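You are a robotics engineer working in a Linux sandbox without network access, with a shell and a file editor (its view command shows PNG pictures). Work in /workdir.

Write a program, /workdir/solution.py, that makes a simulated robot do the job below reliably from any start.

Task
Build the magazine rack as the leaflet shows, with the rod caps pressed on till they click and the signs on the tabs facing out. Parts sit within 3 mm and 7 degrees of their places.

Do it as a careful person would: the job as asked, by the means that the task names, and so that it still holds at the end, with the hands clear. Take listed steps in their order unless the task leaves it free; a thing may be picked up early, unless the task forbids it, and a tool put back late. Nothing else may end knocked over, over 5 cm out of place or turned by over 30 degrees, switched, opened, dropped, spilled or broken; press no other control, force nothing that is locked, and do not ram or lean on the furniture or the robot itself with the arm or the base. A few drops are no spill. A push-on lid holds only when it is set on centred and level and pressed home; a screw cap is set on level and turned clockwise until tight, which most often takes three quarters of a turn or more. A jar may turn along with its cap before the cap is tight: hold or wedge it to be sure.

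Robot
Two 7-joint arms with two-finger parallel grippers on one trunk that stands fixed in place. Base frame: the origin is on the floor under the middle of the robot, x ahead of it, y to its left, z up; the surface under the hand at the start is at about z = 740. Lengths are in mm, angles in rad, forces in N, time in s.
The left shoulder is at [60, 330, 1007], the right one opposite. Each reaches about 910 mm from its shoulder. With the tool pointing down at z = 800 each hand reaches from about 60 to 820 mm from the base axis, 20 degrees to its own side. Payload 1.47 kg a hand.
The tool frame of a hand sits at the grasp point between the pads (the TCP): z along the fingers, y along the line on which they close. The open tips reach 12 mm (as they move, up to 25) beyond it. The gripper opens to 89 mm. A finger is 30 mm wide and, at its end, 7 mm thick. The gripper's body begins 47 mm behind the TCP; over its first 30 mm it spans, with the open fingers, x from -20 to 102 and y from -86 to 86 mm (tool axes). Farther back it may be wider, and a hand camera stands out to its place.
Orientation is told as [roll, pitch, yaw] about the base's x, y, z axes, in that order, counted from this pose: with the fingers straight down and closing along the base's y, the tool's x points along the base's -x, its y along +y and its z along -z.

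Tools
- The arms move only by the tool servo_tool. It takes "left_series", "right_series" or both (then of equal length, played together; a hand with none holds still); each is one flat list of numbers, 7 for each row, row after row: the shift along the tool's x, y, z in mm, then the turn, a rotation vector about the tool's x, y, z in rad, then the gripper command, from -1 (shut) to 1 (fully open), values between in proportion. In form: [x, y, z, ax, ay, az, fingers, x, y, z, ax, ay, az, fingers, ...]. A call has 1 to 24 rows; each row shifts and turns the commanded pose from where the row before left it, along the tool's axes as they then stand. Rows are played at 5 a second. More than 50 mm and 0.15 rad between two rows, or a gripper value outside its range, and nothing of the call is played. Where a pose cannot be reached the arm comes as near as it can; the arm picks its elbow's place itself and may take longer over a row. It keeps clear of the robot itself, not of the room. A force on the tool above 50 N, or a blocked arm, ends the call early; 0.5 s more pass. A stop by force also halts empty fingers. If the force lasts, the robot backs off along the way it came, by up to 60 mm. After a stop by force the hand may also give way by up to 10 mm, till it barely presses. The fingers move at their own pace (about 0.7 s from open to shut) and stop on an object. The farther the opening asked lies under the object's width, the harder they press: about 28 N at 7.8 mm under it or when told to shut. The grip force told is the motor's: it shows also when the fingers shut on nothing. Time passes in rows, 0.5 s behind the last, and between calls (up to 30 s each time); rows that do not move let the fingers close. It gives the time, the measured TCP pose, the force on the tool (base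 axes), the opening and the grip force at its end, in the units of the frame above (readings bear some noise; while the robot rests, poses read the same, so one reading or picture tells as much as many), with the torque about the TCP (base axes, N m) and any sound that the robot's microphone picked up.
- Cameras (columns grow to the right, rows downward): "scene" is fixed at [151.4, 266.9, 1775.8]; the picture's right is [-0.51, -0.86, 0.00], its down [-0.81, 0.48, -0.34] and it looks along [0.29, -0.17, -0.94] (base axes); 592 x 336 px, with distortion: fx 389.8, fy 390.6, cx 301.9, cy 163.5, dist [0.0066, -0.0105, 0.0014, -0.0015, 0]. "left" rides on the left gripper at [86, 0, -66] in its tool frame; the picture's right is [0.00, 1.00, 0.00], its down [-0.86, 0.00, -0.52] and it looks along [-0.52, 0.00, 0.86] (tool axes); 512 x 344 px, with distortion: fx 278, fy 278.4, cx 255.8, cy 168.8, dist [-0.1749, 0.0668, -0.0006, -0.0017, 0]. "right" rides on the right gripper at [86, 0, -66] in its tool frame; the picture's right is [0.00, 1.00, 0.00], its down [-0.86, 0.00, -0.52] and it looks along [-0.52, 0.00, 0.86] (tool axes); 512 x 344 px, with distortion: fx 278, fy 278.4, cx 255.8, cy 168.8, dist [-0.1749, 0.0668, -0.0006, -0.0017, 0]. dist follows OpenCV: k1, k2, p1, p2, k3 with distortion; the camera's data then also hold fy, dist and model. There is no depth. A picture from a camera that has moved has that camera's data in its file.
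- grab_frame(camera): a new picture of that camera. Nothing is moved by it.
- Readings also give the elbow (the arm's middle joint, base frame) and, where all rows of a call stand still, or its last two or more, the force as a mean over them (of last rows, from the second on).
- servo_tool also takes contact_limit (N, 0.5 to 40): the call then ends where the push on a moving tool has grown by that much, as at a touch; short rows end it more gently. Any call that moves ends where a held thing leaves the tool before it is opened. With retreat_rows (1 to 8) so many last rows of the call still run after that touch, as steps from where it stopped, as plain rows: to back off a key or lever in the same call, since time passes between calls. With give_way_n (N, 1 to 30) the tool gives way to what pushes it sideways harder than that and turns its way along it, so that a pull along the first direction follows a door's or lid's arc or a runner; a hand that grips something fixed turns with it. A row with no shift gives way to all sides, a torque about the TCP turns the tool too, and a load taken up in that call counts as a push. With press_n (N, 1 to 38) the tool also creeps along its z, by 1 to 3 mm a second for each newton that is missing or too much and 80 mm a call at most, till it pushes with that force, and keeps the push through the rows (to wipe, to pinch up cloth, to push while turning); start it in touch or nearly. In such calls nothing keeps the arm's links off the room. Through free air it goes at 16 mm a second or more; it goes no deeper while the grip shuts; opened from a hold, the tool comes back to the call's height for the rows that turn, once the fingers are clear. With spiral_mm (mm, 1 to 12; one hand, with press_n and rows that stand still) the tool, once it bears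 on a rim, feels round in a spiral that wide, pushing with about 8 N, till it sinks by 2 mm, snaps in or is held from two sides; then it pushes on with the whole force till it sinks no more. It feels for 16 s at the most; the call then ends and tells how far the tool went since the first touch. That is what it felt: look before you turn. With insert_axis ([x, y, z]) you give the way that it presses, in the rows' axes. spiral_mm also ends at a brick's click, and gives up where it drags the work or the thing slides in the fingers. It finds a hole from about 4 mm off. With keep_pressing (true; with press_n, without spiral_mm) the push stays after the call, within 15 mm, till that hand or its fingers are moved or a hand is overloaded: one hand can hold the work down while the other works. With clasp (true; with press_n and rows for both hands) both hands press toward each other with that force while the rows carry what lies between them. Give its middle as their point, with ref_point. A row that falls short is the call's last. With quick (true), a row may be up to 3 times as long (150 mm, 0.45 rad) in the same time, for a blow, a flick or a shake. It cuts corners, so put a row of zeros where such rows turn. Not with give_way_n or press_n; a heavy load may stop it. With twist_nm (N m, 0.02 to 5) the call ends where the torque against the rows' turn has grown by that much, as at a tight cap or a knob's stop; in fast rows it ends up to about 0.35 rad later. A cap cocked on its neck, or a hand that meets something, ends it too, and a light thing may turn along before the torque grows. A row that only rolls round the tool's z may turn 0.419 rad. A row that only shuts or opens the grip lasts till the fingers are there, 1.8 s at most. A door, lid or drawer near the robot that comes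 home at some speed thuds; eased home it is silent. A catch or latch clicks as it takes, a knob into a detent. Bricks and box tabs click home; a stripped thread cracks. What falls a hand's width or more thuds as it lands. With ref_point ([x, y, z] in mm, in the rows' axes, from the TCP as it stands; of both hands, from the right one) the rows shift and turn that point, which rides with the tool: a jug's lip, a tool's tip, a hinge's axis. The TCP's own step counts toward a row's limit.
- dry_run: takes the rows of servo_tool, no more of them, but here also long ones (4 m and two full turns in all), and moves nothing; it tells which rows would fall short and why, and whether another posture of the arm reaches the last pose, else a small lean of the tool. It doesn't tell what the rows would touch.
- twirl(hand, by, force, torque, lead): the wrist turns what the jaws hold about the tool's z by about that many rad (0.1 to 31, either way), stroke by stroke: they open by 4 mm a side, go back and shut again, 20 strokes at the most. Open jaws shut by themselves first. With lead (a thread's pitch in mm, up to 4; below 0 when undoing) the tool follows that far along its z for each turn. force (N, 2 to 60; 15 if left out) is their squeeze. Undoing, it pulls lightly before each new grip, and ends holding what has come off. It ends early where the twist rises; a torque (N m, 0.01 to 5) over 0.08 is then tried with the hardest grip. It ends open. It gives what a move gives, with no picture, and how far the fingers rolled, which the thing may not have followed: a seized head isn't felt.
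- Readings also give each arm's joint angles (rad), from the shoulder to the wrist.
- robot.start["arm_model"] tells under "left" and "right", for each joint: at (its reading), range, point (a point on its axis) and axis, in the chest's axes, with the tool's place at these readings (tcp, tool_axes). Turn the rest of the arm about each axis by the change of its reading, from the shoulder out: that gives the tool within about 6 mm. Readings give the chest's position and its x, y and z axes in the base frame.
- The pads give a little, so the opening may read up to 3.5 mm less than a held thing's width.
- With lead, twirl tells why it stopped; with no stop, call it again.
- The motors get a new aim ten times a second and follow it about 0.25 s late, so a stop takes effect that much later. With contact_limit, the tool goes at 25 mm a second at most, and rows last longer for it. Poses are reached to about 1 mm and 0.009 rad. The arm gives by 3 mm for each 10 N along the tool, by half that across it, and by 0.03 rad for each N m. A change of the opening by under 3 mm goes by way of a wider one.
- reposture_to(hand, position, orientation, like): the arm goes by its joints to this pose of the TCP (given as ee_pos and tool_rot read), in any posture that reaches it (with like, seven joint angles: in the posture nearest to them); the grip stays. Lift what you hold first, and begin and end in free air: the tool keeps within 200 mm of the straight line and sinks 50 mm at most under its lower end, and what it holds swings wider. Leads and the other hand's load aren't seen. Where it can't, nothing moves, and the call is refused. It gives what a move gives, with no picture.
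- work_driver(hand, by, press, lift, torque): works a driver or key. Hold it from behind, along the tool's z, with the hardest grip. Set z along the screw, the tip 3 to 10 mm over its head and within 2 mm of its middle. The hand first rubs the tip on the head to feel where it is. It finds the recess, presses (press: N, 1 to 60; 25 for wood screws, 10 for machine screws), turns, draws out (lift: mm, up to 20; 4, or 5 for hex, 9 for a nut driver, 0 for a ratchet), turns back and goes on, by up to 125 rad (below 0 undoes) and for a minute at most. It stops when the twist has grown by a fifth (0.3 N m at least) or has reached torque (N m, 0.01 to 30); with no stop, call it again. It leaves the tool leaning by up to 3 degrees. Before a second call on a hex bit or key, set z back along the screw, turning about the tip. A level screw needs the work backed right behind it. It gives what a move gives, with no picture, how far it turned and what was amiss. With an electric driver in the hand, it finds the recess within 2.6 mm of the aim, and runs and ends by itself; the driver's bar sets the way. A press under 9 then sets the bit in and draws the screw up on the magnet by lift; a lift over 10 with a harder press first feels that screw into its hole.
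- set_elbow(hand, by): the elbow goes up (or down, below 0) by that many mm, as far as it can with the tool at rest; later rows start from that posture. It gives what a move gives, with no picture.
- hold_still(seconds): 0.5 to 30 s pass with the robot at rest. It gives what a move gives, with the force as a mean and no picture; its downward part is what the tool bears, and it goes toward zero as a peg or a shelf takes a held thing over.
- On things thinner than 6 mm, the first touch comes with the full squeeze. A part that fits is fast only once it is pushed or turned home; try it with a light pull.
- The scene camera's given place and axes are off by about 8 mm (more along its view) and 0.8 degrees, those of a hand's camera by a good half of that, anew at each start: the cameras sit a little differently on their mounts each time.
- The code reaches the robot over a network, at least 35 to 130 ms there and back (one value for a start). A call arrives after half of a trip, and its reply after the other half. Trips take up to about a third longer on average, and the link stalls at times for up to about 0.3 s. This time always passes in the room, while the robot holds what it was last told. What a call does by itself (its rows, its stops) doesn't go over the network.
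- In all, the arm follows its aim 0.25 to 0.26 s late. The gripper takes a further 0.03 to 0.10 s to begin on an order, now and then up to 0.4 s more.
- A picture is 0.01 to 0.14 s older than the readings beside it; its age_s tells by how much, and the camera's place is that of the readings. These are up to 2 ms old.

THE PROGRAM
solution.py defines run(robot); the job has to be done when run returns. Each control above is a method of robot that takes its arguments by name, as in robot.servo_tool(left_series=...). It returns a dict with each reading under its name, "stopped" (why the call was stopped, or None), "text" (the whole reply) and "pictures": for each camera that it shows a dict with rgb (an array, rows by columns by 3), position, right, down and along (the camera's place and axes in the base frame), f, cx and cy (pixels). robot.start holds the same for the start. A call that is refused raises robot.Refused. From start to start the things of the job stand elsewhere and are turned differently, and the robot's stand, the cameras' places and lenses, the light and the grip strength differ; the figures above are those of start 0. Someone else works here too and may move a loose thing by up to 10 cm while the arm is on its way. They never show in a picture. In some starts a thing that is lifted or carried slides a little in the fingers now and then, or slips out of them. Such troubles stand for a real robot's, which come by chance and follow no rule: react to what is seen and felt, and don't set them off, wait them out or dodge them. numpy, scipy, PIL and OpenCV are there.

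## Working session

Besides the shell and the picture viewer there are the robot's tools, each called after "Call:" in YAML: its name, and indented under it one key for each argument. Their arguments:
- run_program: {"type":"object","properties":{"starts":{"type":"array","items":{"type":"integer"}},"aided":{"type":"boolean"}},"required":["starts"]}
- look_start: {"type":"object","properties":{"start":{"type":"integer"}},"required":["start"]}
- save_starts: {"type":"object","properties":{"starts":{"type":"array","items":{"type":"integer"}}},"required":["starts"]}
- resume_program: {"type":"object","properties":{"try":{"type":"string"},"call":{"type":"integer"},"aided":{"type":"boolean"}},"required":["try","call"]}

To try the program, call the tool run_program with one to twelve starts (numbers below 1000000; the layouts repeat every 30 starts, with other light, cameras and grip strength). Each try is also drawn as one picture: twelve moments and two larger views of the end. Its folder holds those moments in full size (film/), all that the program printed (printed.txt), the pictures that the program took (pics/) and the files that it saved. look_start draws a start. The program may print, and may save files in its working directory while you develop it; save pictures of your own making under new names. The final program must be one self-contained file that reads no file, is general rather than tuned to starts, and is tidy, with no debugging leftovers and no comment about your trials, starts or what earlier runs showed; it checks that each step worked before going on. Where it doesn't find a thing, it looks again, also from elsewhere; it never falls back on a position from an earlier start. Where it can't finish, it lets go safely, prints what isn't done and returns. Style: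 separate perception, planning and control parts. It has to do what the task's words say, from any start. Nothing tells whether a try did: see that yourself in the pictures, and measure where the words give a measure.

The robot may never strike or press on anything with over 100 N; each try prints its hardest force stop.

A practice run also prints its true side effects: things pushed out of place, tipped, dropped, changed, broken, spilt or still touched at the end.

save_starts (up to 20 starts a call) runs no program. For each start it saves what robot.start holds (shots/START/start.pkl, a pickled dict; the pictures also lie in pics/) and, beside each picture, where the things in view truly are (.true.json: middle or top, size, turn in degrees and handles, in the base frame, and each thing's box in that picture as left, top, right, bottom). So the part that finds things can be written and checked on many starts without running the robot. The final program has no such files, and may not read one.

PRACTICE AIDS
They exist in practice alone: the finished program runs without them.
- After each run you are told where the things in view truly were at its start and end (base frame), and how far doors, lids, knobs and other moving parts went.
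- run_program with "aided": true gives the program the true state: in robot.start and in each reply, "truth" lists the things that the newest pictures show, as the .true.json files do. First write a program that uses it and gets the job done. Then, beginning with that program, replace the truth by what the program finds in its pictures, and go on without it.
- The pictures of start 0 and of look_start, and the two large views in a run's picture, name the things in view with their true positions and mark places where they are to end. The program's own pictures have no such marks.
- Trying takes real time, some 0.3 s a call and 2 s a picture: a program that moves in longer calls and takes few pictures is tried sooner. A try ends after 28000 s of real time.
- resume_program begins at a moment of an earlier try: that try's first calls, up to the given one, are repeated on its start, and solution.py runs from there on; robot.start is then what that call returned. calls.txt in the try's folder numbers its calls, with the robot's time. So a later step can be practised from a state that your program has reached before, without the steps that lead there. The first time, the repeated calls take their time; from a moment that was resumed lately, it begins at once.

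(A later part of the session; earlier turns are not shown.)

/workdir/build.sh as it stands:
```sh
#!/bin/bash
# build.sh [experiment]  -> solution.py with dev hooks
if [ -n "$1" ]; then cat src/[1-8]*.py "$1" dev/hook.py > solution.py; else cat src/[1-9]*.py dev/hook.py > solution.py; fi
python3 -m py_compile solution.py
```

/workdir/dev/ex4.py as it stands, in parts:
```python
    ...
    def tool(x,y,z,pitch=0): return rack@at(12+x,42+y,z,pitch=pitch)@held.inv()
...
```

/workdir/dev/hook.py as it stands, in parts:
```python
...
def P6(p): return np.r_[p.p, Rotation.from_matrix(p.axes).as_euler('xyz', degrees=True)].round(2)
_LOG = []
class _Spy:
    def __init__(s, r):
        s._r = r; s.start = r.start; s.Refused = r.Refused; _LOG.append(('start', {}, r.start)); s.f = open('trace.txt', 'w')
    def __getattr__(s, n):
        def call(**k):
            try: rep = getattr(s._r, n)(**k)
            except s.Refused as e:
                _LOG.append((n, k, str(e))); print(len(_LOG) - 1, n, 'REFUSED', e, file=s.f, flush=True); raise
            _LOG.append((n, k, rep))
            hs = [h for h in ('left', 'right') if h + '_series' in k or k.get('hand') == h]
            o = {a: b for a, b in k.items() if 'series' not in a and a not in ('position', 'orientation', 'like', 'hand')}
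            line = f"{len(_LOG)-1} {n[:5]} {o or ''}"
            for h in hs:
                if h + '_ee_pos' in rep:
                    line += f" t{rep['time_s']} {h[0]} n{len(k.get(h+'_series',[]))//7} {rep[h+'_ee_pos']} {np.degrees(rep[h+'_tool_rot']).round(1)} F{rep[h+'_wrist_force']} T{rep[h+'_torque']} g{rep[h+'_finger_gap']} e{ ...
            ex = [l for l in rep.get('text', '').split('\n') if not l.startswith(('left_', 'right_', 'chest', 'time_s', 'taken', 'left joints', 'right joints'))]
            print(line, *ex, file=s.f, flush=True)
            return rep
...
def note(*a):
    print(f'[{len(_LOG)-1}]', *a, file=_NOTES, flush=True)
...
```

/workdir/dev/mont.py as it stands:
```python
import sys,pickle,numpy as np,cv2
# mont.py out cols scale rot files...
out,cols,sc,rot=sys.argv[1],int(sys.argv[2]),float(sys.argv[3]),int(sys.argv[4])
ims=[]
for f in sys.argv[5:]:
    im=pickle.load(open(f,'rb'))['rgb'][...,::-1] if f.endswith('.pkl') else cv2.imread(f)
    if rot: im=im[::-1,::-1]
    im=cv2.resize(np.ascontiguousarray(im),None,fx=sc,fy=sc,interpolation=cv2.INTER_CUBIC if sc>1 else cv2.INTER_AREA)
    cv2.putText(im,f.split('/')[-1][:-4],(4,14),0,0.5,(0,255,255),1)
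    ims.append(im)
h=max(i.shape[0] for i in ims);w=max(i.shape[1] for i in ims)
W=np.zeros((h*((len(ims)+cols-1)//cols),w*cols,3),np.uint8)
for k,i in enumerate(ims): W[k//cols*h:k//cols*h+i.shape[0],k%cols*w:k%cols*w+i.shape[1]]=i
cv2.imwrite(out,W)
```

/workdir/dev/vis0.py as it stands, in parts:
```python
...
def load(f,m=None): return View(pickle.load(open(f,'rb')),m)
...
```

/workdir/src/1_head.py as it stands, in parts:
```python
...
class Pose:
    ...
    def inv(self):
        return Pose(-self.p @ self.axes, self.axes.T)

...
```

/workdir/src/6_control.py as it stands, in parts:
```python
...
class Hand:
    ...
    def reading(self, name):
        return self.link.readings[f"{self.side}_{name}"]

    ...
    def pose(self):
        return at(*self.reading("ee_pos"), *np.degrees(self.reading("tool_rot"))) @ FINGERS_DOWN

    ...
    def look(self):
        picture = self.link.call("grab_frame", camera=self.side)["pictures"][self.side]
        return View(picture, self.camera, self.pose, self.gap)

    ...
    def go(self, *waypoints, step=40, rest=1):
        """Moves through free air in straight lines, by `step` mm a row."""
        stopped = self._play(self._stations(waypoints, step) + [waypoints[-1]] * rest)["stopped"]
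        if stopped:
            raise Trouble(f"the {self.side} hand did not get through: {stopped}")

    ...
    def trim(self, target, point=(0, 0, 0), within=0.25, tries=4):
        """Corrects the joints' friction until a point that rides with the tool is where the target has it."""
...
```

Call:
run_program:
  starts: [3]

```text
start 3: the program ran to its end; ended at 72 s after 52 calls; force stops 0; side effects: rack divider3 is still touched; picture: runs/008_start3/film.png
truly, at the start (base frame, mm): end board middle [465.0, 367.0, 829.0], turned -90.0 degrees; divider middle [465.0, 415.0, 811.0], turned -90.0 degrees; divider middle [465.0, 319.0, 811.0], turned -90.0 degrees; divider middle [465.0, 223.0, 811.0], turned -90.0 degrees; end board middle [465.0, 271.0, 829.0], turned -90.0 degrees; tie rod middle [516.0, -205.0, 767.0], turned 0.0 degrees; tie rod middle [586.0, -205.0, 767.0], turned 0.0 degrees; season tab middle [355.0, -231.0, 769.0], turned -90.0 degrees; season tab middle [355.0, -105.0, 769.0], turned -90.0 degrees; season tab middle [355.0, -294.0, 769.0], turned -90.0 degrees; season tab middle [355.0, -168.0, 769.0], turned -90.0 degrees; rod cap middle [440.0, -159.0, 760.0], turned -90.0 degrees; rod cap middle [440.0, -239.0, 760.0], turned -90.0 degrees; rack base middle [465.0, 60.0, 759.0], turned -90.0 degrees; rack project board middle [465.0, 60.0, 754.0], turned -90.0 degrees; rack leaflet middle [784.0, 187.0, 873.0], turned -93.0 degrees
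truly, at the end (base frame, mm): end board middle [465.0, 367.0, 829.0], turned -90.0 degrees; divider middle [465.0, 415.0, 811.0], turned -90.0 degrees; divider middle [465.0, 319.0, 811.0], turned -90.0 degrees; divider middle [477.0, 102.0, 829.0], turned -90.0 degrees; end board middle [465.0, 271.0, 829.0], turned -90.0 degrees; tie rod middle [516.0, -205.0, 767.0], turned 0.0 degrees; tie rod middle [586.0, -205.0, 767.0], turned 0.0 degrees; season tab middle [355.0, -231.0, 769.0], turned -90.0 degrees; season tab middle [355.0, -105.0, 769.0], turned -90.0 degrees; season tab middle [355.0, -294.0, 769.0], turned -90.0 degrees; season tab middle [355.0, -168.0, 769.0], turned -90.0 degrees; rod cap middle [440.0, -159.0, 760.0], turned -90.0 degrees; rod cap middle [440.0, -239.0, 760.0], turned -90.0 degrees; rack base middle [465.0, 60.0, 759.0], turned -90.0 degrees; rack project board middle [465.0, 60.0, 754.0], turned -90.0 degrees; rack leaflet middle [784.0, 187.0, 873.0], turned -93.0 degrees
```

```bash
cd /workdir; D=runs/008_start3; cat $D/notes.txt; tail -24 $D/trace.txt | cut -c1-330; ls $D/pics/*.png | tail -6; python3 dev/mont.py /tmp/a.png 3 1.2 0 $(ls $D/pics/*.png | tail -6)
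```

```text
[4] base [459.    54.37 763.8   -0.43   0.45  -0.02] 0.9873817034700315
[14] cal [464.73  60.07 768.57  -0.03  -0.02  -0.04] 0.9681386249301286 [-1.74 -0.81 -6.2   9.38 -9.3  -2.14]
[27] cal [464.82  60.17 768.32   0.01  -0.01  -0.02] 0.9725347452018531 [-1.9  -1.   -6.06  9.05 -9.04 -2.65] [ 4.17  0.27  8.25 -2.27 -0.61  6.11]
[36] False
[41] held [-1.55  0.11  0.12  0.29  0.49 -0.16] 0.8090909090909091
[41] rack [-0.58  0.62 -0.3   0.   -0.    0.01] 0.7774193548387097
[42] miss [-0.16  0.87  1.72  0.11  0.01  0.05]
[43] miss [-0.04  0.98 -0.68  0.11  0.07  0.05]
[44] miss [-0.64  0.08  0.01  0.11  0.07  0.05]
[45] miss [-0.64  0.18  0.02  0.11  0.07  0.05]
[46] miss [0.65 0.08 0.13 0.16 0.01 0.05]
[47] miss [0.56 0.28 0.03 0.16 0.07 0.05]
[49] True [11.41 41.69 -2.82  0.16 -0.07 -0.05]
[50] [11.41 41.69 -2.82  0.16 -0.07 -0.05]
29 servo  t48.8 l n7 [464.2, 224.2, 967.9] [  0.1  -0.1 179.6] F[-0.4, -0.4, 0.1] T[0.02, -0.02, -0.01] g21.4 e1309
30 grab_ {'camera': 'left'}
31 servo  t50.2 l n3 [465.4, 225.3, 912.7] [  0.1  -0.1 179.6] F[0.2, -0.2, -0.6] T[-0.06, 0.03, -0.01] g21.4 e1304
32 servo  t51.1 l n1 [465.1, 222.4, 914.2] [   0.1   -0.1 -179.9] F[-0.8, 0.1, -0.4] T[-0.01, -0.02, -0.02] g21.4 e1302
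33 servo  t51.9 l n1 [464.9, 222.4, 914.0] [  -0.2    0.3 -179.9] F[-0.3, 0.8, -0.4] T[-0.04, -0.01, -0.03] g21.4 e1303
34 servo  t52.8 l n1 [464.8, 223.1, 913.8] [   0.1   -0.1 -179.9] F[-0.1, 0.0, -0.8] T[0.01, -0.03, 0.02] g21.4 e1303
35 servo  t53.6 l n1 [464.7, 223.0, 912.4] [   0.1   -0.1 -179.9] F[0.0, -0.1, 0.0] T[-0.02, 0.0, -0.02] g21.4 e1303
36 servo {'contact_limit': 5} t56.1 l n9 [464.7, 222.2, 877.9] [   0.1   -0.1 -179.9] F[0.2, 0.7, 0.1] T[0.02, 0.01, 0.01] g21.4 e1304
37 servo  t57.5 l n2 [464.7, 222.2, 877.9] [  -0.3    0.3 -180. ] F[-0.5, -0.3, -0.1] T[0.03, 0.03, -0.02] g6.1 e1299
38 servo  t59.2 l n5 [465.0, 221.3, 928.1] [  -0.2    0.3 -179.9] F[0.4, -0.3, -0.6] T[-0.01, 0.0, -0.01] g6.1 e1304
39 servo  t61.2 l n7 [476.3, 101.6, 926.1] [  -0.2    0.4 -179.9] F[0.2, 0.4, -0.6] T[-0.01, -0.02, 0.0] g6.1 e1297
40 grab_ {'camera': 'left'}
41 grab_ {'camera': 'right'}
42 servo  t63.0 l n4 [477.1, 101.8, 900.5] [   0.2    0.5 -179.9] F[-0.4, 0.2, -0.9] T[0.0, 0.02, 0.02] g6.1 e1296
43 servo  t63.9 l n1 [477.2, 101.7, 902.9] [   0.2    0.6 -179.9] F[0.4, 0.1, -0.7] T[-0.01, -0.01, -0.03] g6.1 e1296
44 servo  t64.7 l n1 [476.6, 102.6, 902.2] [   0.2    0.6 -179.9] F[0.5, 0.6, -1.1] T[-0.04, 0.02, -0.01] g6.1 e1296
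45 servo  t65.6 l n1 [476.6, 102.5, 902.2] [   0.2    0.6 -179.9] F[-0.3, 0.5, -0.9] T[-0.01, -0.04, -0.03] g6.1 e1296
46 servo  t66.4 l n1 [477.9, 102.6, 902.1] [   0.1    0.5 -179.9] F[-0.3, -0.2, -1.6] T[0.03, -0.02, -0.03] g6.1 e1296
47 servo  t67.3 l n1 [477.8, 102.4, 902.2] [   0.1    0.6 -179.9] F[-0.2, 0.1, -0.7] T[-0.01, 0.0, 0.03] g6.1 e1296
48 grab_ {'camera': 'right'}
49 servo {'contact_limit': 3} t70.0 l n22 [476.5, 102.0, 895.4] [   0.1    0.6 -179.9] F[-0.6, 0.0, -0.2] T[0.02, 0.0, 0.03] g6.1 e1294 stopped in row 9 (left hand): the force on the tool changed by as much as was asked; the commanded pose now lies on the row's line, as far along as the tool got
50 servo  t71.4 l n4 [476.5, 102.0, 895.4] [   0.1    0.6 -179.9] F[-1.0, 0.4, -0.1] T[0.01, 0.0, 0.06] g6.1 e1294
51 grab_ {'camera': 'right'}
52 grab_ {'camera': 'left'}
runs/008_start3/pics/037_left.png
runs/008_start3/pics/050_left.png
runs/008_start3/pics/051_right.png
runs/008_start3/pics/059_right.png
runs/008_start3/pics/062_right.png
runs/008_start3/pics/064_left.png
```

View /tmp/a.png

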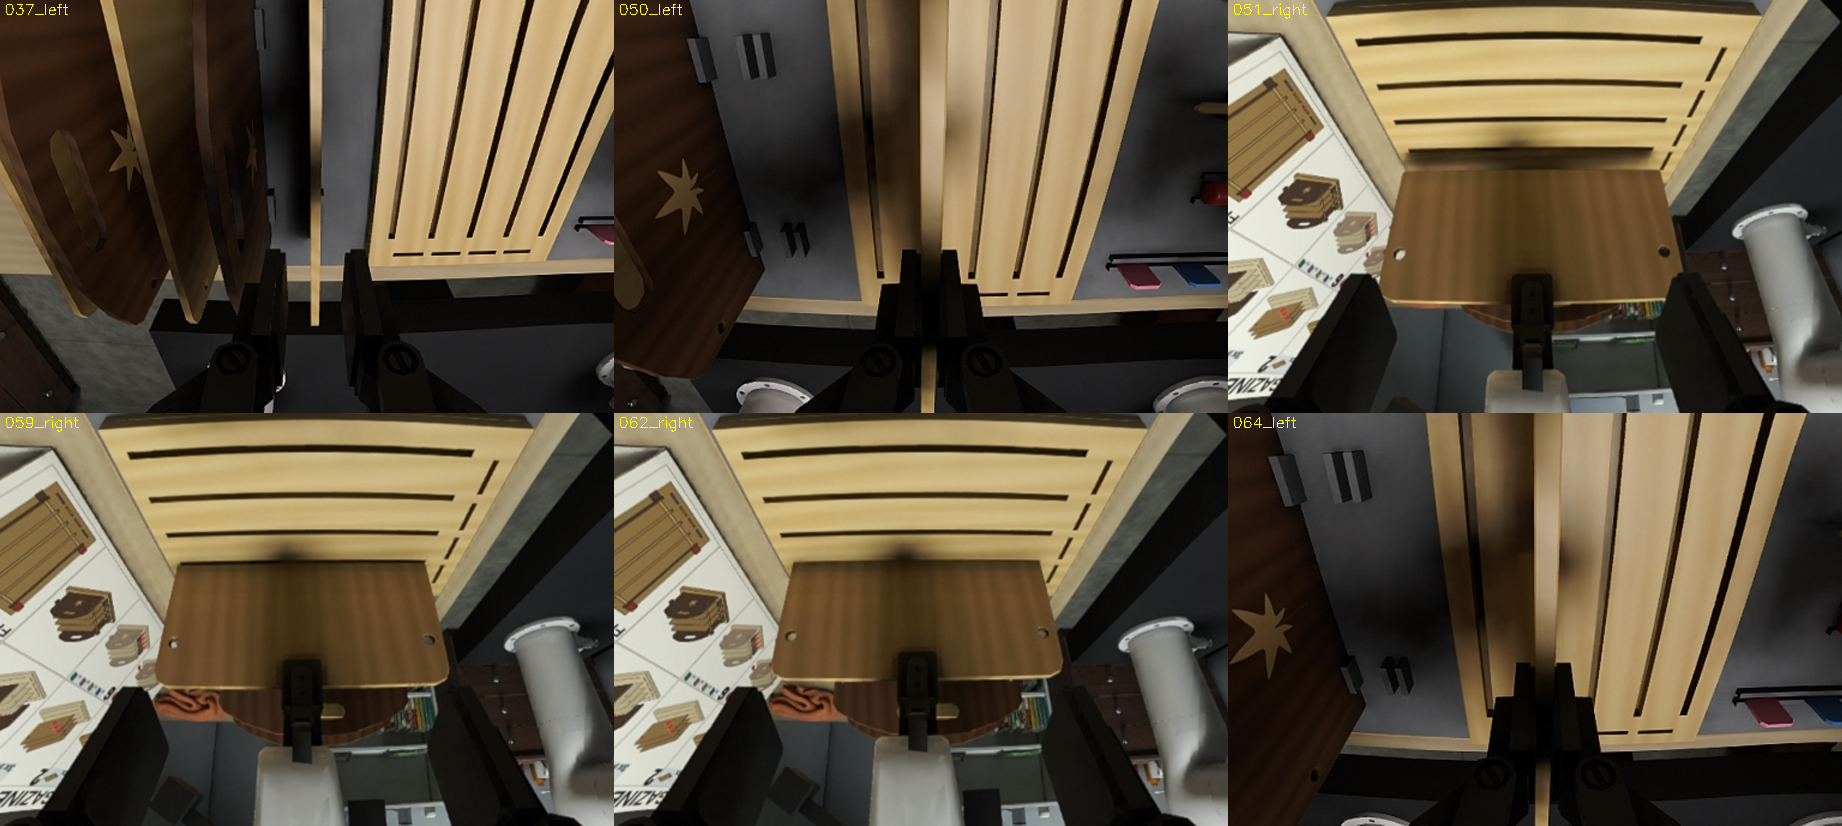

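```bash
cd /workdir; python3 - <<'E'
s=open('dev/hook.py').read()
s=s.replace("""        s._r = r; s.start = r.start; s.Refused = r.Refused; _LOG.append(('start', {}, r.start)); s.f = open('trace.txt', 'w')
""","""        s.old = _pk.load(open(f'/workdir/runs/{RESUME[0]}/log.pk', 'rb'))[:RESUME[1] + 1] if 'RESUME' in globals() else []
        s._r = r; s.start = s.old[0][2] if s.old else r.start; s.Refused = r.Refused; _LOG.append(('start', {}, s.start)); s.f = open('trace.txt', 'w')
""").replace("""            try: rep = getattr(s._r, n)(**k)
""","""            if len(_LOG) < len(s.old):
                o = s.old[len(_LOG)]; assert o[0] == n, ('replay differs', len(_LOG), o[0], n)
                _LOG.append(o)
                if isinstance(o[2], str): raise s.Refused(o[2])
                return o[2]
            try: rep = getattr(s._r, n)(**k)
""")
open('dev/hook.py','w').write(s)
s=open('dev/ex4.py').read()
s+='''
    def st(tag): note(tag,P6(rack.inv()@L.pose@held),L.reading('wrist_force'),L.reading('torque'))
    for z in (-4,-6,-8,-10,-12,-14,-16,-18):
        L.go(tool(0,0,z),step=2,rest=4); st(z)
        if L.reading('wrist_force')[2]>10: break
    R.look()
    for dx,dy in ((0,1.5),(0,-1.5),(1.5,0),(-1.5,0),(0,3),(3,0)):
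        L.go(tool(0,0,4),step=4)
        L.go(tool(dx,dy,3),rest=0); L.trim(tool(dx,dy,3),held.p,tries=2); st(('at',dx,dy))
        for z in (-1,-3,-5,-8):
            L.go(tool(dx,dy,z),step=2,rest=4); st(z)
            if L.reading('wrist_force')[2]>6: break
    R.look()
RESUME=('008_start3',52)
'''
open('dev/ex5.py','w').write(s)
E
./build.sh dev/ex5.py; tail -2 runs/008_start3/calls.txt
```

```text
51 71.5 s grab_frame
52 71.7 s grab_frame
```

Call:
resume_program:
  try: "008_start3"
  call: 52

```text
start 3: the program ran to its end; ended at 148 s after 51 calls; force stops 0; side effects: rack divider3 is still touched; picture: runs/009_start3/film.png
truly, at the start (base frame, mm): end board middle [465.0, 367.0, 829.0], turned -90.0 degrees; divider middle [465.0, 415.0, 811.0], turned -90.0 degrees; divider middle [465.0, 319.0, 811.0], turned -90.0 degrees; divider middle [465.0, 223.0, 811.0], turned -90.0 degrees; end board middle [465.0, 271.0, 829.0], turned -90.0 degrees; tie rod middle [516.0, -205.0, 767.0], turned 0.0 degrees; tie rod middle [586.0, -205.0, 767.0], turned 0.0 degrees; season tab middle [355.0, -231.0, 769.0], turned -90.0 degrees; season tab middle [355.0, -105.0, 769.0], turned -90.0 degrees; season tab middle [355.0, -294.0, 769.0], turned -90.0 degrees; season tab middle [355.0, -168.0, 769.0], turned -90.0 degrees; rod cap middle [440.0, -159.0, 760.0], turned -90.0 degrees; rod cap middle [440.0, -239.0, 760.0], turned -90.0 degrees; rack base middle [465.0, 60.0, 759.0], turned -90.0 degrees; rack project board middle [465.0, 60.0, 754.0], turned -90.0 degrees; rack leaflet middle [784.0, 187.0, 873.0], turned -93.0 degrees
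truly, at the end (base frame, mm): end board middle [465.0, 367.0, 829.0], turned -90.0 degrees; divider middle [465.0, 415.0, 811.0], turned -90.0 degrees; divider middle [465.0, 319.0, 811.0], turned -90.0 degrees; divider middle [481.0, 102.0, 831.0], turned -90.0 degrees; end board middle [465.0, 271.0, 829.0], turned -90.0 degrees; tie rod middle [516.0, -205.0, 767.0], turned 0.0 degrees; tie rod middle [586.0, -205.0, 767.0], turned 0.0 degrees; season tab middle [355.0, -231.0, 769.0], turned -90.0 degrees; season tab middle [355.0, -105.0, 769.0], turned -90.0 degrees; season tab middle [355.0, -294.0, 769.0], turned -90.0 degrees; season tab middle [355.0, -168.0, 769.0], turned -90.0 degrees; rod cap middle [440.0, -159.0, 760.0], turned -90.0 degrees; rod cap middle [440.0, -239.0, 760.0], turned -90.0 degrees; rack base middle [465.0, 60.0, 759.0], turned -90.0 degrees; rack project board middle [465.0, 60.0, 754.0], turned -90.0 degrees; rack leaflet middle [784.0, 187.0, 873.0], turned -93.0 degrees
```

```bash
cd /workdir; cat runs/009_start3/notes.txt | tail -60; ls; ls runs src dev
```

```text
[4] base [459.    54.37 763.8   -0.43   0.45  -0.02] 0.9873817034700315
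[14] cal [464.73  60.07 768.57  -0.03  -0.02  -0.04] 0.9681386249301286 [-1.74 -0.81 -6.2   9.38 -9.3  -2.14]
[27] cal [464.82  60.17 768.32   0.01  -0.01  -0.02] 0.9725347452018531 [-1.9  -1.   -6.06  9.05 -9.04 -2.65] [ 4.17  0.27  8.25 -2.27 -0.61  6.11]
[36] False
[41] held [-1.55  0.11  0.12  0.29  0.49 -0.16] 0.8090909090909091
[41] rack [-0.58  0.62 -0.3   0.   -0.    0.01] 0.7774193548387097
[42] miss [-0.16  0.87  1.72  0.11  0.01  0.05]
[43] miss [-0.04  0.98 -0.68  0.11  0.07  0.05]
[44] miss [-0.64  0.08  0.01  0.11  0.07  0.05]
[45] miss [-0.64  0.18  0.02  0.11  0.07  0.05]
[46] miss [0.65 0.08 0.13 0.16 0.01 0.05]
[47] miss [0.56 0.28 0.03 0.16 0.07 0.05]
[49] True [11.41 41.69 -2.82  0.16 -0.07 -0.05]
[50] [11.41 41.69 -2.82  0.16 -0.07 -0.05]
[53] -4 [11.78 42.06 -2.62  0.11 -0.01 -0.17] [-2.4, -0.7, 1.0] [-0.03, 0.05, -0.05]
[54] -6 [11.77 41.59 -3.12  0.16 -0.18 -0.05] [-6.3, -0.4, 6.0] [0.05, -0.06, 0.05]
[55] -8 [11.69 41.49 -3.32  0.16 -0.41 -0.05] [-8.7, 0.8, 8.7] [0.07, -0.08, 0.02]
[56] -10 [11.03 41.89 -4.42  0.16 -0.3  -0.05] [-9.4, 1.4, 9.3] [0.09, -0.03, 0.02]
[57] -12 [ 9.61 41.41 -6.12  0.39 -0.07 -0.16] [-13.0, 0.7, 11.8] [0.13, 0.07, 0.07]
[62] ('at', 0, 1.5) [11.68 42.93  2.68  0.05 -0.01 -0.05] [-0.3, -0.5, 0.1] [0.04, 0.2, -0.02]
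[63] -1 [11.44 43.26  1.49  0.1   0.45 -0.05] [0.7, 0.0, 2.3] [0.01, 0.34, -0.01]
[64] -3 [12.4  42.96 -0.42  0.1   0.33 -0.05] [1.8, 0.7, 3.1] [0.02, 0.29, -0.04]
[65] -5 [12.76 42.86 -0.92  0.11  0.22 -0.05] [1.3, 0.1, 5.2] [0.05, 0.27, 0.0]
[66] -8 [13.18 42.43 -0.92  0.05 -0.01 -0.05] [-0.1, 1.1, 11.3] [0.11, 0.29, 0.0]
[70] ('at', 0, -1.5) [12.31 40.99  2.68  0.16 -0.07 -0.05] [0.4, 0.2, -1.1] [0.03, 0.0, -0.01]
[71] -1 [11.88 41.09 -0.92  0.16 -0.01 -0.05] [0.0, -0.3, -0.5] [-0.03, 0.08, 0.01]
[72] -3 [12.08 40.73 -0.92  0.05 -0.01 -0.05] [0.2, 0.1, 1.9] [-0.01, 0.03, -0.03]
[73] -5 [12.38 40.75 -0.82  0.28 -0.01 -0.05] [-1.4, 0.9, 8.4] [0.1, 0.11, -0.01]
[75] ('at', 1.5, 0) [13.48 41.86  3.08  0.11 -0.01 -0.05] [0.2, -0.6, -0.8] [0.05, 0.0, 0.01]
[76] -1 [13.51 41.99 -0.92  0.16 -0.07 -0.05] [0.5, 0.3, -1.0] [0.02, -0.01, -0.02]
[77] -3 [13.41 41.99 -2.02  0.16 -0.07 -0.05] [0.2, -0.2, 1.2] [-0.01, -0.06, -0.03]
[78] -5 [13.43 41.69 -2.52  0.16 -0.3  -0.05] [-3.3, 1.3, 2.5] [0.05, -0.11, 0.0]
[79] -8 [12.92 41.35 -3.62  0.28 -0.47 -0.16] [-6.3, 0.5, 7.7] [0.1, -0.17, 0.04]
[83] ('at', -1.5, 0) [10.91 42.66  2.68  0.11 -0.07 -0.05] [-0.2, -0.3, -1.7] [-0.01, 0.01, -0.02]
[84] -1 [10.38 42.56 -0.72  0.11 -0.01 -0.05] [0.5, -0.8, -0.3] [-0.03, -0.01, 0.01]
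[85] -3 [10.97 41.69 -2.92  0.16 -0.18 -0.11] [1.7, 0.3, -0.6] [0.07, -0.11, -0.05]
[86] -5 [11.11 41.4  -5.02 -0.01 -0.07 -0.11] [0.1, 0.4, -1.1] [0.07, -0.14, -0.05]
[87] -8 [11.24 41.74 -8.02 -0.12 -0.13 -0.05] [1.5, -0.9, -0.6] [0.04, -0.14, 0.0]
[91] ('at', 0, 3) [11.97 45.29  3.48  0.16 -0.18 -0.05] [-0.4, 0.0, -0.6] [0.0, 0.0, 0.01]
[92] -1 [12.18 44.59 -0.22  0.16 -0.01 -0.16] [0.0, -1.2, -0.8] [0.0, 0.08, -0.06]
[93] -3 [12.33 44.72 -0.82  0.22  0.28 -0.05] [0.5, -0.2, 2.9] [0.01, 0.31, -0.02]
[94] -5 [12.36 44.66 -0.92  0.11  0.22 -0.05] [-0.5, 0.2, 4.7] [-0.01, 0.32, -0.02]
[95] -8 [12.68 44.35 -1.22  0.28 -0.01 -0.16] [-2.3, 0.4, 10.8] [0.11, 0.3, 0.0]
[99] ('at', 3, 0) [14.56 41.94  3.68 -0.12  0.22 -0.05] [-0.5, -0.6, -1.5] [0.02, 0.0, 0.02]
[100] -1 [14.36 41.94 -0.12 -0.12  0.22 -0.05] [0.0, -0.4, -0.5] [-0.02, 0.02, 0.02]
[101] -3 [15.11 41.84 -0.92 -0.12 -0.07 -0.17] [1.1, -0.6, 1.7] [0.0, -0.34, -0.02]
[102] -5 [15.44 41.66 -1.12  0.11 -0.12 -0.05] [-1.3, 0.7, 6.2] [0.06, 0.04, -0.01]
__pycache__
build.sh
dev
pics
runs
shots
solution.py
src
start0
survey.py
dev:
cal0.py
cal1.py
cal2.py
ex1.py
ex2.py
ex3.py
ex4.py
ex5.py
hook.py
kin.py
lib0.py
meas.py
mont.py
off.py
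t1.py
vis0.py

runs:
002_start1
004_start25
005_start2
005_start3
006_start3
007_start3
008_start3
009_start3

src:
1_head.py
2_kit.py
3_vision.py
4_things.py
5_plan.py
6_control.py
```

```bash
cd /workdir; cat src/1_head.py src/2_kit.py src/3_vision.py
```

```text
"""Builds the magazine rack of the leaflet: dividers, end boards, tie rods, rod caps and season tabs.

Lengths are in mm and forces in N; angles are in degrees unless they are rotation vectors.
The rack's frame lies in the middle of the base's top face: x along the slots, away from the tabs,
y to the left, z up.
"""
from typing import Callable, NamedTuple

import cv2
import numpy as np
from scipy import ndimage
from scipy.spatial import ConvexHull
from scipy.spatial.transform import Rotation


class Trouble(Exception):
    """A step could not be done."""


# ---------------------------------------------------------------------------------------------
# Geometry
# ---------------------------------------------------------------------------------------------

def rotation(rotvec):
    return cv2.Rodrigues(np.asarray(rotvec, float))[0]


def rotvec_of(matrix):
    return Rotation.from_matrix(matrix).as_rotvec()


def unit(vectors):
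    return vectors / np.maximum(np.linalg.norm(vectors, axis=-1, keepdims=True), 1e-9)


class Pose:
    """A place with its axes. `a @ b` chains poses, `a @ points` carries points along."""

    def __init__(self, p=(0, 0, 0), axes=np.eye(3)):
        self.p = np.array(p, float)
        self.axes = np.array(axes, float)

    def __matmul__(self, other):
        if isinstance(other, Pose):
            return Pose(self @ other.p, self.axes @ other.axes)
        return np.asarray(other, float) @ self.axes.T + self.p

    def inv(self):
        return Pose(-self.p @ self.axes, self.axes.T)

    def shifted(self, shift):
        """Moved along the axes of the outer frame."""
        return Pose(self.p + shift, self.axes)

    def nudged(self, step):
        """Moved by a shift and a rotation vector in its own axes."""
        return self @ Pose(step[:3], rotation(step[3:6]))

    def step_to(self, other):
        """The shift and rotation vector, in its own axes, that lead to the other pose."""
        between = self.inv() @ other
        return np.r_[between.p, rotvec_of(between.axes)]

    @property
    def yaw(self):
        return np.degrees(np.arctan2(-self.axes[0, 1], self.axes[1, 1]))


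def at(x=0.0, y=0.0, z=0.0, roll=0.0, pitch=0.0, yaw=0.0):
    return Pose((x, y, z), Rotation.from_euler("xyz", (roll, pitch, yaw), degrees=True).as_matrix())


def grid(xs=(0,), ys=(0,), zs=(0,)):
    return np.stack(np.meshgrid(xs, ys, zs, indexing="ij"), -1).reshape(-1, 3).astype(float)


def span(reach, step):
    count = int(round(reach / step))
    return step * np.arange(-count, count + 1)


FINGERS_DOWN = Pose(axes=np.diag([-1.0, 1.0, -1.0]))
CAMERA_MOUNT = Pose((86.3, 0, -66), np.array([[0, 1, 0], [-0.85574, 0, -0.5174], [-0.5174, 0, 0.85574]]).T)
FULL_GAP = 89.0
TABLE_Z = 740.0


def tip_reach(gap):
    """How far the finger tips stand out beyond the TCP at this opening."""
    return np.interp(gap, (0, 30, 45, 65, FULL_GAP), (23.3, 23.5, 22.2, 18.5, 11.5))


# ---------------------------------------------------------------------------------------------
# The kit and its leaflet
# ---------------------------------------------------------------------------------------------

MAT_Z = TABLE_Z + 9                # top of the project board
BASE_SIZE = (300.0, 210.0, 20.0)
SLOT_PITCH = 42.0
SLOT_X, SLOT_SIZE = 12.0, (251.2, 7.2)
TAB_SLOT_X, TAB_SLOT_SIZE = -134.1, (5.0, 33.2)
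SLOT_DEPTH = 14.0
TAB_SLOT_DEPTH = 14.0


class Plate(NamedTuple):
    """A flat part. Its frame lies in the middle of its lower edge: x along it, y across, z up."""
    name: str
    thickness: float
    half_outline: tuple            # (x, z) from the lower corner round to the middle of the top

    @property
    def length(self):
        return 2 * self.half_outline[0][0]

    @property
    def height(self):
        return self.half_outline[-1][1]

    @property
    def outline(self):
        return [*self.half_outline, *((-x, z) for x, z in self.half_outline[-2::-1])]


DIVIDER = Plate("divider", 6.0, ((125, 0), (125, 111), (121, 121), (111, 125), (0, 125)))
END_BOARD = Plate("end board", 6.0, ((125, 0), (125, 118), (120, 127), (97, 141), (50, 156), (0, 160)))
TAB = Plate("tab", 4.0, ((16, 0), (16, 36), (12, 40), (0, 40)))
HOLE_X, HOLE_Z = 112.0, 85.0       # the rod holes in a board's frame

# Round parts as (y, radius) along their axis. A rod's frame lies under its head, y toward its tip;
# a cap's lies in its mouth, y toward its closed end.
ROD_LENGTH = 190.0
ROD_SHAFT = ((0, 4), (ROD_LENGTH - 4, 4), (ROD_LENGTH, 1.6))
ROD_HEAD = ((-20, 8), (-19, 10), (-17, 11), (-3, 11), (-1, 10), (0, 8))
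CAP_BODY = ((0, 10), (1, 11), (18, 11), (21, 10), (22, 8))
CAP_BORE_DEPTH = 15.0

# The leaflet's steps; slots count from the middle one to the left.
DIVIDER_SLOTS = (1, 0, -1)
END_BOARD_SLOTS = (2, -2)
TABS_FROM_LEFT = ("green", "pink", "yellow", "blue")


# ---------------------------------------------------------------------------------------------
# Perception: cameras and the fitting of outlines
# ---------------------------------------------------------------------------------------------

BRIGHT = np.float32([0.5, 0.4, 0.1])


class Camera:
    """A hand camera, with what is known of the errors in its given place."""

    def __init__(self):
        self.mount_error = np.zeros(6)
        self.offsets = []

    def note_offset(self, given_tool, read_tool):
        self.offsets.append(np.r_[given_tool.p - read_tool.p, rotvec_of(given_tool.axes @ read_tool.axes.T)])

    def tool_pose(self, given_tool):
        offset = np.median(self.offsets, axis=0)
        return Pose(given_tool.p - offset[:3], rotation(-offset[3:]) @ given_tool.axes)


class View:
    """One picture of a hand camera."""

    def __init__(self, picture, camera, read_tool, gap):
        self.rgb = picture["rgb"].astype(np.float32)
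        self.focal = np.array([picture["f"], picture.get("fy", picture["f"])])
        self.centre = np.array([picture["cx"], picture["cy"]])
        self.distortion = picture.get("dist", np.zeros(5))
        axes = np.array([picture["right"], picture["down"], picture["along"]]).T
        self.given_tool = Pose(picture["position"], rotation(rotvec_of(axes))) @ CAMERA_MOUNT.inv()
        self.camera = camera
        camera.note_offset(self.given_tool, read_tool)
        self.update()
        self.free = self._free_of_fingers(gap)
        self._slopes = {}

    def update(self):
        self.tool = self.camera.tool_pose(self.given_tool)
        self.pose = (self.tool @ CAMERA_MOUNT).nudged(self.camera.mount_error)

    def _free_of_fingers(self, gap):
        covered = np.ones(self.rgb.shape[:2], np.uint8)
        covered[5:-5, 5:-5] = 0
        tip = tip_reach(gap)
        for sections in (((0, 0, 8), (17, 0, 9)), ((17, 0, 13), (40, -1, 14)), ((36, -1, 18), (62, -gap / 6, 34))):
            corners = np.array([(x, gap / 2 + y, tip - back) for back, *ys in sections for y in ys for x in (-16, 17)])
            for side in (1, -1):
                pixels = self.project(self.tool @ (corners * (1, side, 1)))
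                cv2.fillConvexPoly(covered, cv2.convexHull(np.round(pixels).astype(np.int32)), 1)
        return 1 - cv2.dilate(covered, np.ones((5, 5), np.uint8))

    def project(self, points, pose=None):
        """Pixels of points in the base frame."""
        local = (pose or self.pose).inv() @ points
        depth = np.maximum(local[..., 2], 1e-3)
        x, y = np.clip(local[..., 0] / depth, -2, 2), np.clip(local[..., 1] / depth, -2, 2)
        k1, k2, p1, p2, k3 = self.distortion
        r2 = x * x + y * y
        gain = 1 + r2 * (k1 + r2 * (k2 + r2 * k3))
        u = x * gain + 2 * p1 * x * y + p2 * (r2 + 2 * x * x)
        v = y * gain + 2 * p2 * x * y + p1 * (r2 + 2 * y * y)
        return np.stack([u, v], -1) * self.focal + self.centre

    @staticmethod
    def sample(image, pixels, how=cv2.INTER_LINEAR):
        flat = pixels.reshape(-1, 2).astype(np.float32)
        table = np.resize(flat, (-(-len(flat) // 256), 256, 2))
        values = cv2.remap(image, table, None, how, borderMode=cv2.BORDER_REPLICATE)
        return values.reshape(-1, *image.shape[2:])[:len(flat)].reshape(*pixels.shape[:-1], *image.shape[2:])

    def shows(self, pixels):
        return self.sample(self.free, pixels, cv2.INTER_NEAREST) > 0

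    def colours(self, points):
        """The colours at those of the points that are in view."""
        pixels = self.project(points)
        return self.sample(self.rgb, pixels)[self.shows(pixels)]

    def from_above(self, plane, xs, ys):
        """The picture as it falls on a plane's grid (rows along x), and where it is valid."""
        pixels = self.project(plane @ grid(xs, ys)).reshape(len(xs), len(ys), 2)
        return self.sample(self.rgb, pixels), self.shows(pixels)

    def layers(self, tint):
        return self.rgb if tint is None else (self.rgb @ np.float32(tint))[..., None]

    def slopes(self, tint):
        """Change per pixel to the right and downward, as a share of the brightness there."""
        key = None if tint is None else tuple(tint)
        if key not in self._slopes:
            smooth = cv2.GaussianBlur(self.layers(tint), (0, 0), 0.8).reshape(*self.free.shape, -1)
            level = cv2.GaussianBlur(self.rgb @ BRIGHT, (0, 0), 2)[..., None] + 15
            self._slopes[key] = [np.gradient(smooth, axis=axis) / level for axis in (1, 0)]
        return self._slopes[key]


class Outline(NamedTuple):
    """Short pieces of edge: where they lie, which way they run and which way is outside."""
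    points: np.ndarray
    along: np.ndarray
    outward: np.ndarray

    def placed(self, pose):
        return Outline(pose @ self.points, self.along @ pose.axes.T, self.outward @ pose.axes.T)

    def only(self, keep):
        return Outline(*(part[keep] for part in self))

    def seen_in(self, view):
        """Pixels, directions and outward normals in a picture."""
        pixels = view.project(self.points)
        along = unit(view.project(self.points + 0.5 * self.along) - pixels)
        normal = along[:, ::-1] * (1, -1)
        outside = ((view.project(self.points + 0.5 * self.outward) - pixels) * normal).sum(1)
        return pixels, along, normal * np.where(outside < 0, -1, 1)[:, None]


def joined(outlines):
    return Outline(*(np.concatenate(parts) for parts in zip(*outlines)))


def edge(a, b, outward, step):
    a, b = np.array(a, float), np.array(b, float)
    count = max(1, int(round(np.linalg.norm(b - a) / step)))
    share = (np.arange(count)[:, None] + 0.5) / count
    return Outline(a + share * (b - a), np.tile(unit(b - a), (count, 1)), np.tile(outward, (count, 1)).astype(float))


def silhouette(vertices, eye, step):
    """The outline of a convex body as seen from a point."""
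    middle = vertices.mean(0)
    forward = unit(middle - eye)
    across = np.linalg.svd(forward[None])[2][1:]
    rays = vertices - eye
    ring = vertices[ConvexHull(rays @ across.T / np.maximum(rays @ forward, 1)[:, None]).vertices]
    pieces = []
    for a, b in zip(ring, np.roll(ring, -1, 0)):
        outward = unit(np.cross(b - a, a - eye))
        pieces.append(edge(a, b, outward * np.sign(outward @ (a - middle)), step))
    return joined(pieces)


class Shape(NamedTuple):
    """How a thing looks: its outline for an eye in its frame, and a tint that is stronger inside it."""
    outline: Callable
    tint: object = None

    def placed(self, pose, view):
        return self.outline(pose.inv() @ view.pose.p).placed(pose)


class Found(NamedTuple):
    pose: Pose
    quality: float


def edge_strength(view, shape, pose, shifts):
    """How well the outline lies on edges of the picture, for each of many shifts of the pose."""
    outline = shape.placed(pose, view)
    _, along, normal = outline.seen_in(view)
    pixels = view.project(outline.points + shifts[:, None])
    right, down = (view.sample(slope, pixels).reshape(*pixels.shape[:2], -1) for slope in view.slopes(shape.tint))
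    across = right * normal[:, :1] + down * normal[:, 1:]
    lengthwise = np.linalg.norm(right * along[:, :1] + down * along[:, 1:], axis=-1)
    across = np.linalg.norm(across, axis=-1) if shape.tint is None else -across[..., 0]
    strength = np.maximum(across - lengthwise, 0)
    shown = view.shows(pixels)
    return (shown * strength / (strength + 0.06)).sum(1) / np.maximum(shown.sum(1), 0.5 * shown.shape[1])


def search(views, shape, poses, shifts):
    """For each shift (in the poses' own axes), the best of the poses; the best fitting come first."""
    scores = np.array([np.mean([edge_strength(view, shape, pose, shifts @ pose.axes.T) for view in views], axis=0)
                       for pose in poses])
    best = scores.max(0)
    for index in np.argsort(-best):
        yield Found(poses[scores[:, index].argmax()] @ Pose(shifts[index]), best[index])


def nearby_edges(view, outline, tint, reach):
    """The edges of a picture within so many pixels of an outline: pixels, normals, found, in view."""
    pixels, along, normal = outline.seen_in(view)
    offsets = span(reach + 2, 0.5)
    line = pixels[:, None] + normal[:, None] * offsets[:, None]
    strip = np.stack([line + side * along[:, None] for side in (-1, 0, 1)])
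    colours = view.sample(view.rgb, strip, cv2.INTER_CUBIC).mean(0)
    slope = 2 * ndimage.gaussian_filter1d(colours, 1.2, axis=1, order=1, mode="nearest")
    slope = np.linalg.norm(slope, axis=-1) / 1.7 if tint is None else -slope @ np.float32(tint)
    before, here, after = slope[:, 3:-5], slope[:, 4:-4], slope[:, 5:-3]
    peaks = np.where((here >= before) & (here > after), here, 0)
    pick = np.arange(len(pixels)), np.argmax(peaks * np.exp(-0.5 * (offsets[4:-4] / reach) ** 2), axis=1)
    bend = np.minimum(before[pick] - 2 * here[pick] + after[pick], -1e-6)
    offset = offsets[4:-4][pick[1]] + 0.25 * np.clip((before[pick] - after[pick]) / bend, -2, 2)
    shown = view.shows(pixels)
    found = shown & (peaks[pick] > 1.5 + 0.02 * (colours @ BRIGHT).mean(1))
    return pixels + normal * offset[:, None], normal, found, shown


def solve(misses, start, slack, softness, worth=60):
    """Robust least squares on misses in pixels, with each unknown held near 0 by its slack.

    Neighbouring misses err alike, so together they count as no more than `worth` measurements.
    """
    values = start.copy()
    base = misses(values)
    if len(base) < 4:
        return values
    nudges = np.minimum(slack, 1) * 1e-2
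    slopes = np.stack([(misses(values + step) - base) / size for step, size in zip(np.diag(nudges), nudges)], 1)
    trust = min(1.0, worth / len(base)) / 0.25 ** 2
    for _ in range(8):
        miss = base + slopes @ (values - start)
        weighted = slopes.T * (trust / (1 + (miss / softness) ** 2))
        values = values - np.linalg.solve(weighted @ slopes + np.diag(slack ** -2.0),
                                          weighted @ miss + values / slack ** 2)
    return values


def fit(views, shape, guess, slack, reaches=(4, 2.5, 1.5)):
    """Lays a shape on the pictures' edges. The slack is how far off the guess may be (mm and degrees)."""
    slack = np.r_[slack[:3], np.radians(slack[3:]), 0.2] + 1e-4
    values = np.zeros(7)
    for reach in reaches:
        pose = guess.nudged(values)
        outlines = [shape.outline(pose.inv() @ view.pose.p) for view in views]
        edges = [nearby_edges(view, outline.placed(pose), shape.tint, reach) for view, outline in zip(views, outlines)]

        def misses(trial):
            moved = guess.nudged(trial)
            return np.concatenate([((view.project(moved @ outline.points) - pixels) * normal).sum(1)[found] + trial[6]
                                   for view, outline, (pixels, normal, found, _) in zip(views, outlines, edges)])

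        values = solve(misses, values, slack, softness=reach / 4)
    expected = sum(max(shown.sum(), 0.4 * len(shown)) for *_, shown in edges)
    return Found(guess.nudged(values), np.sum(np.abs(misses(values)) < 0.7) / expected)
```

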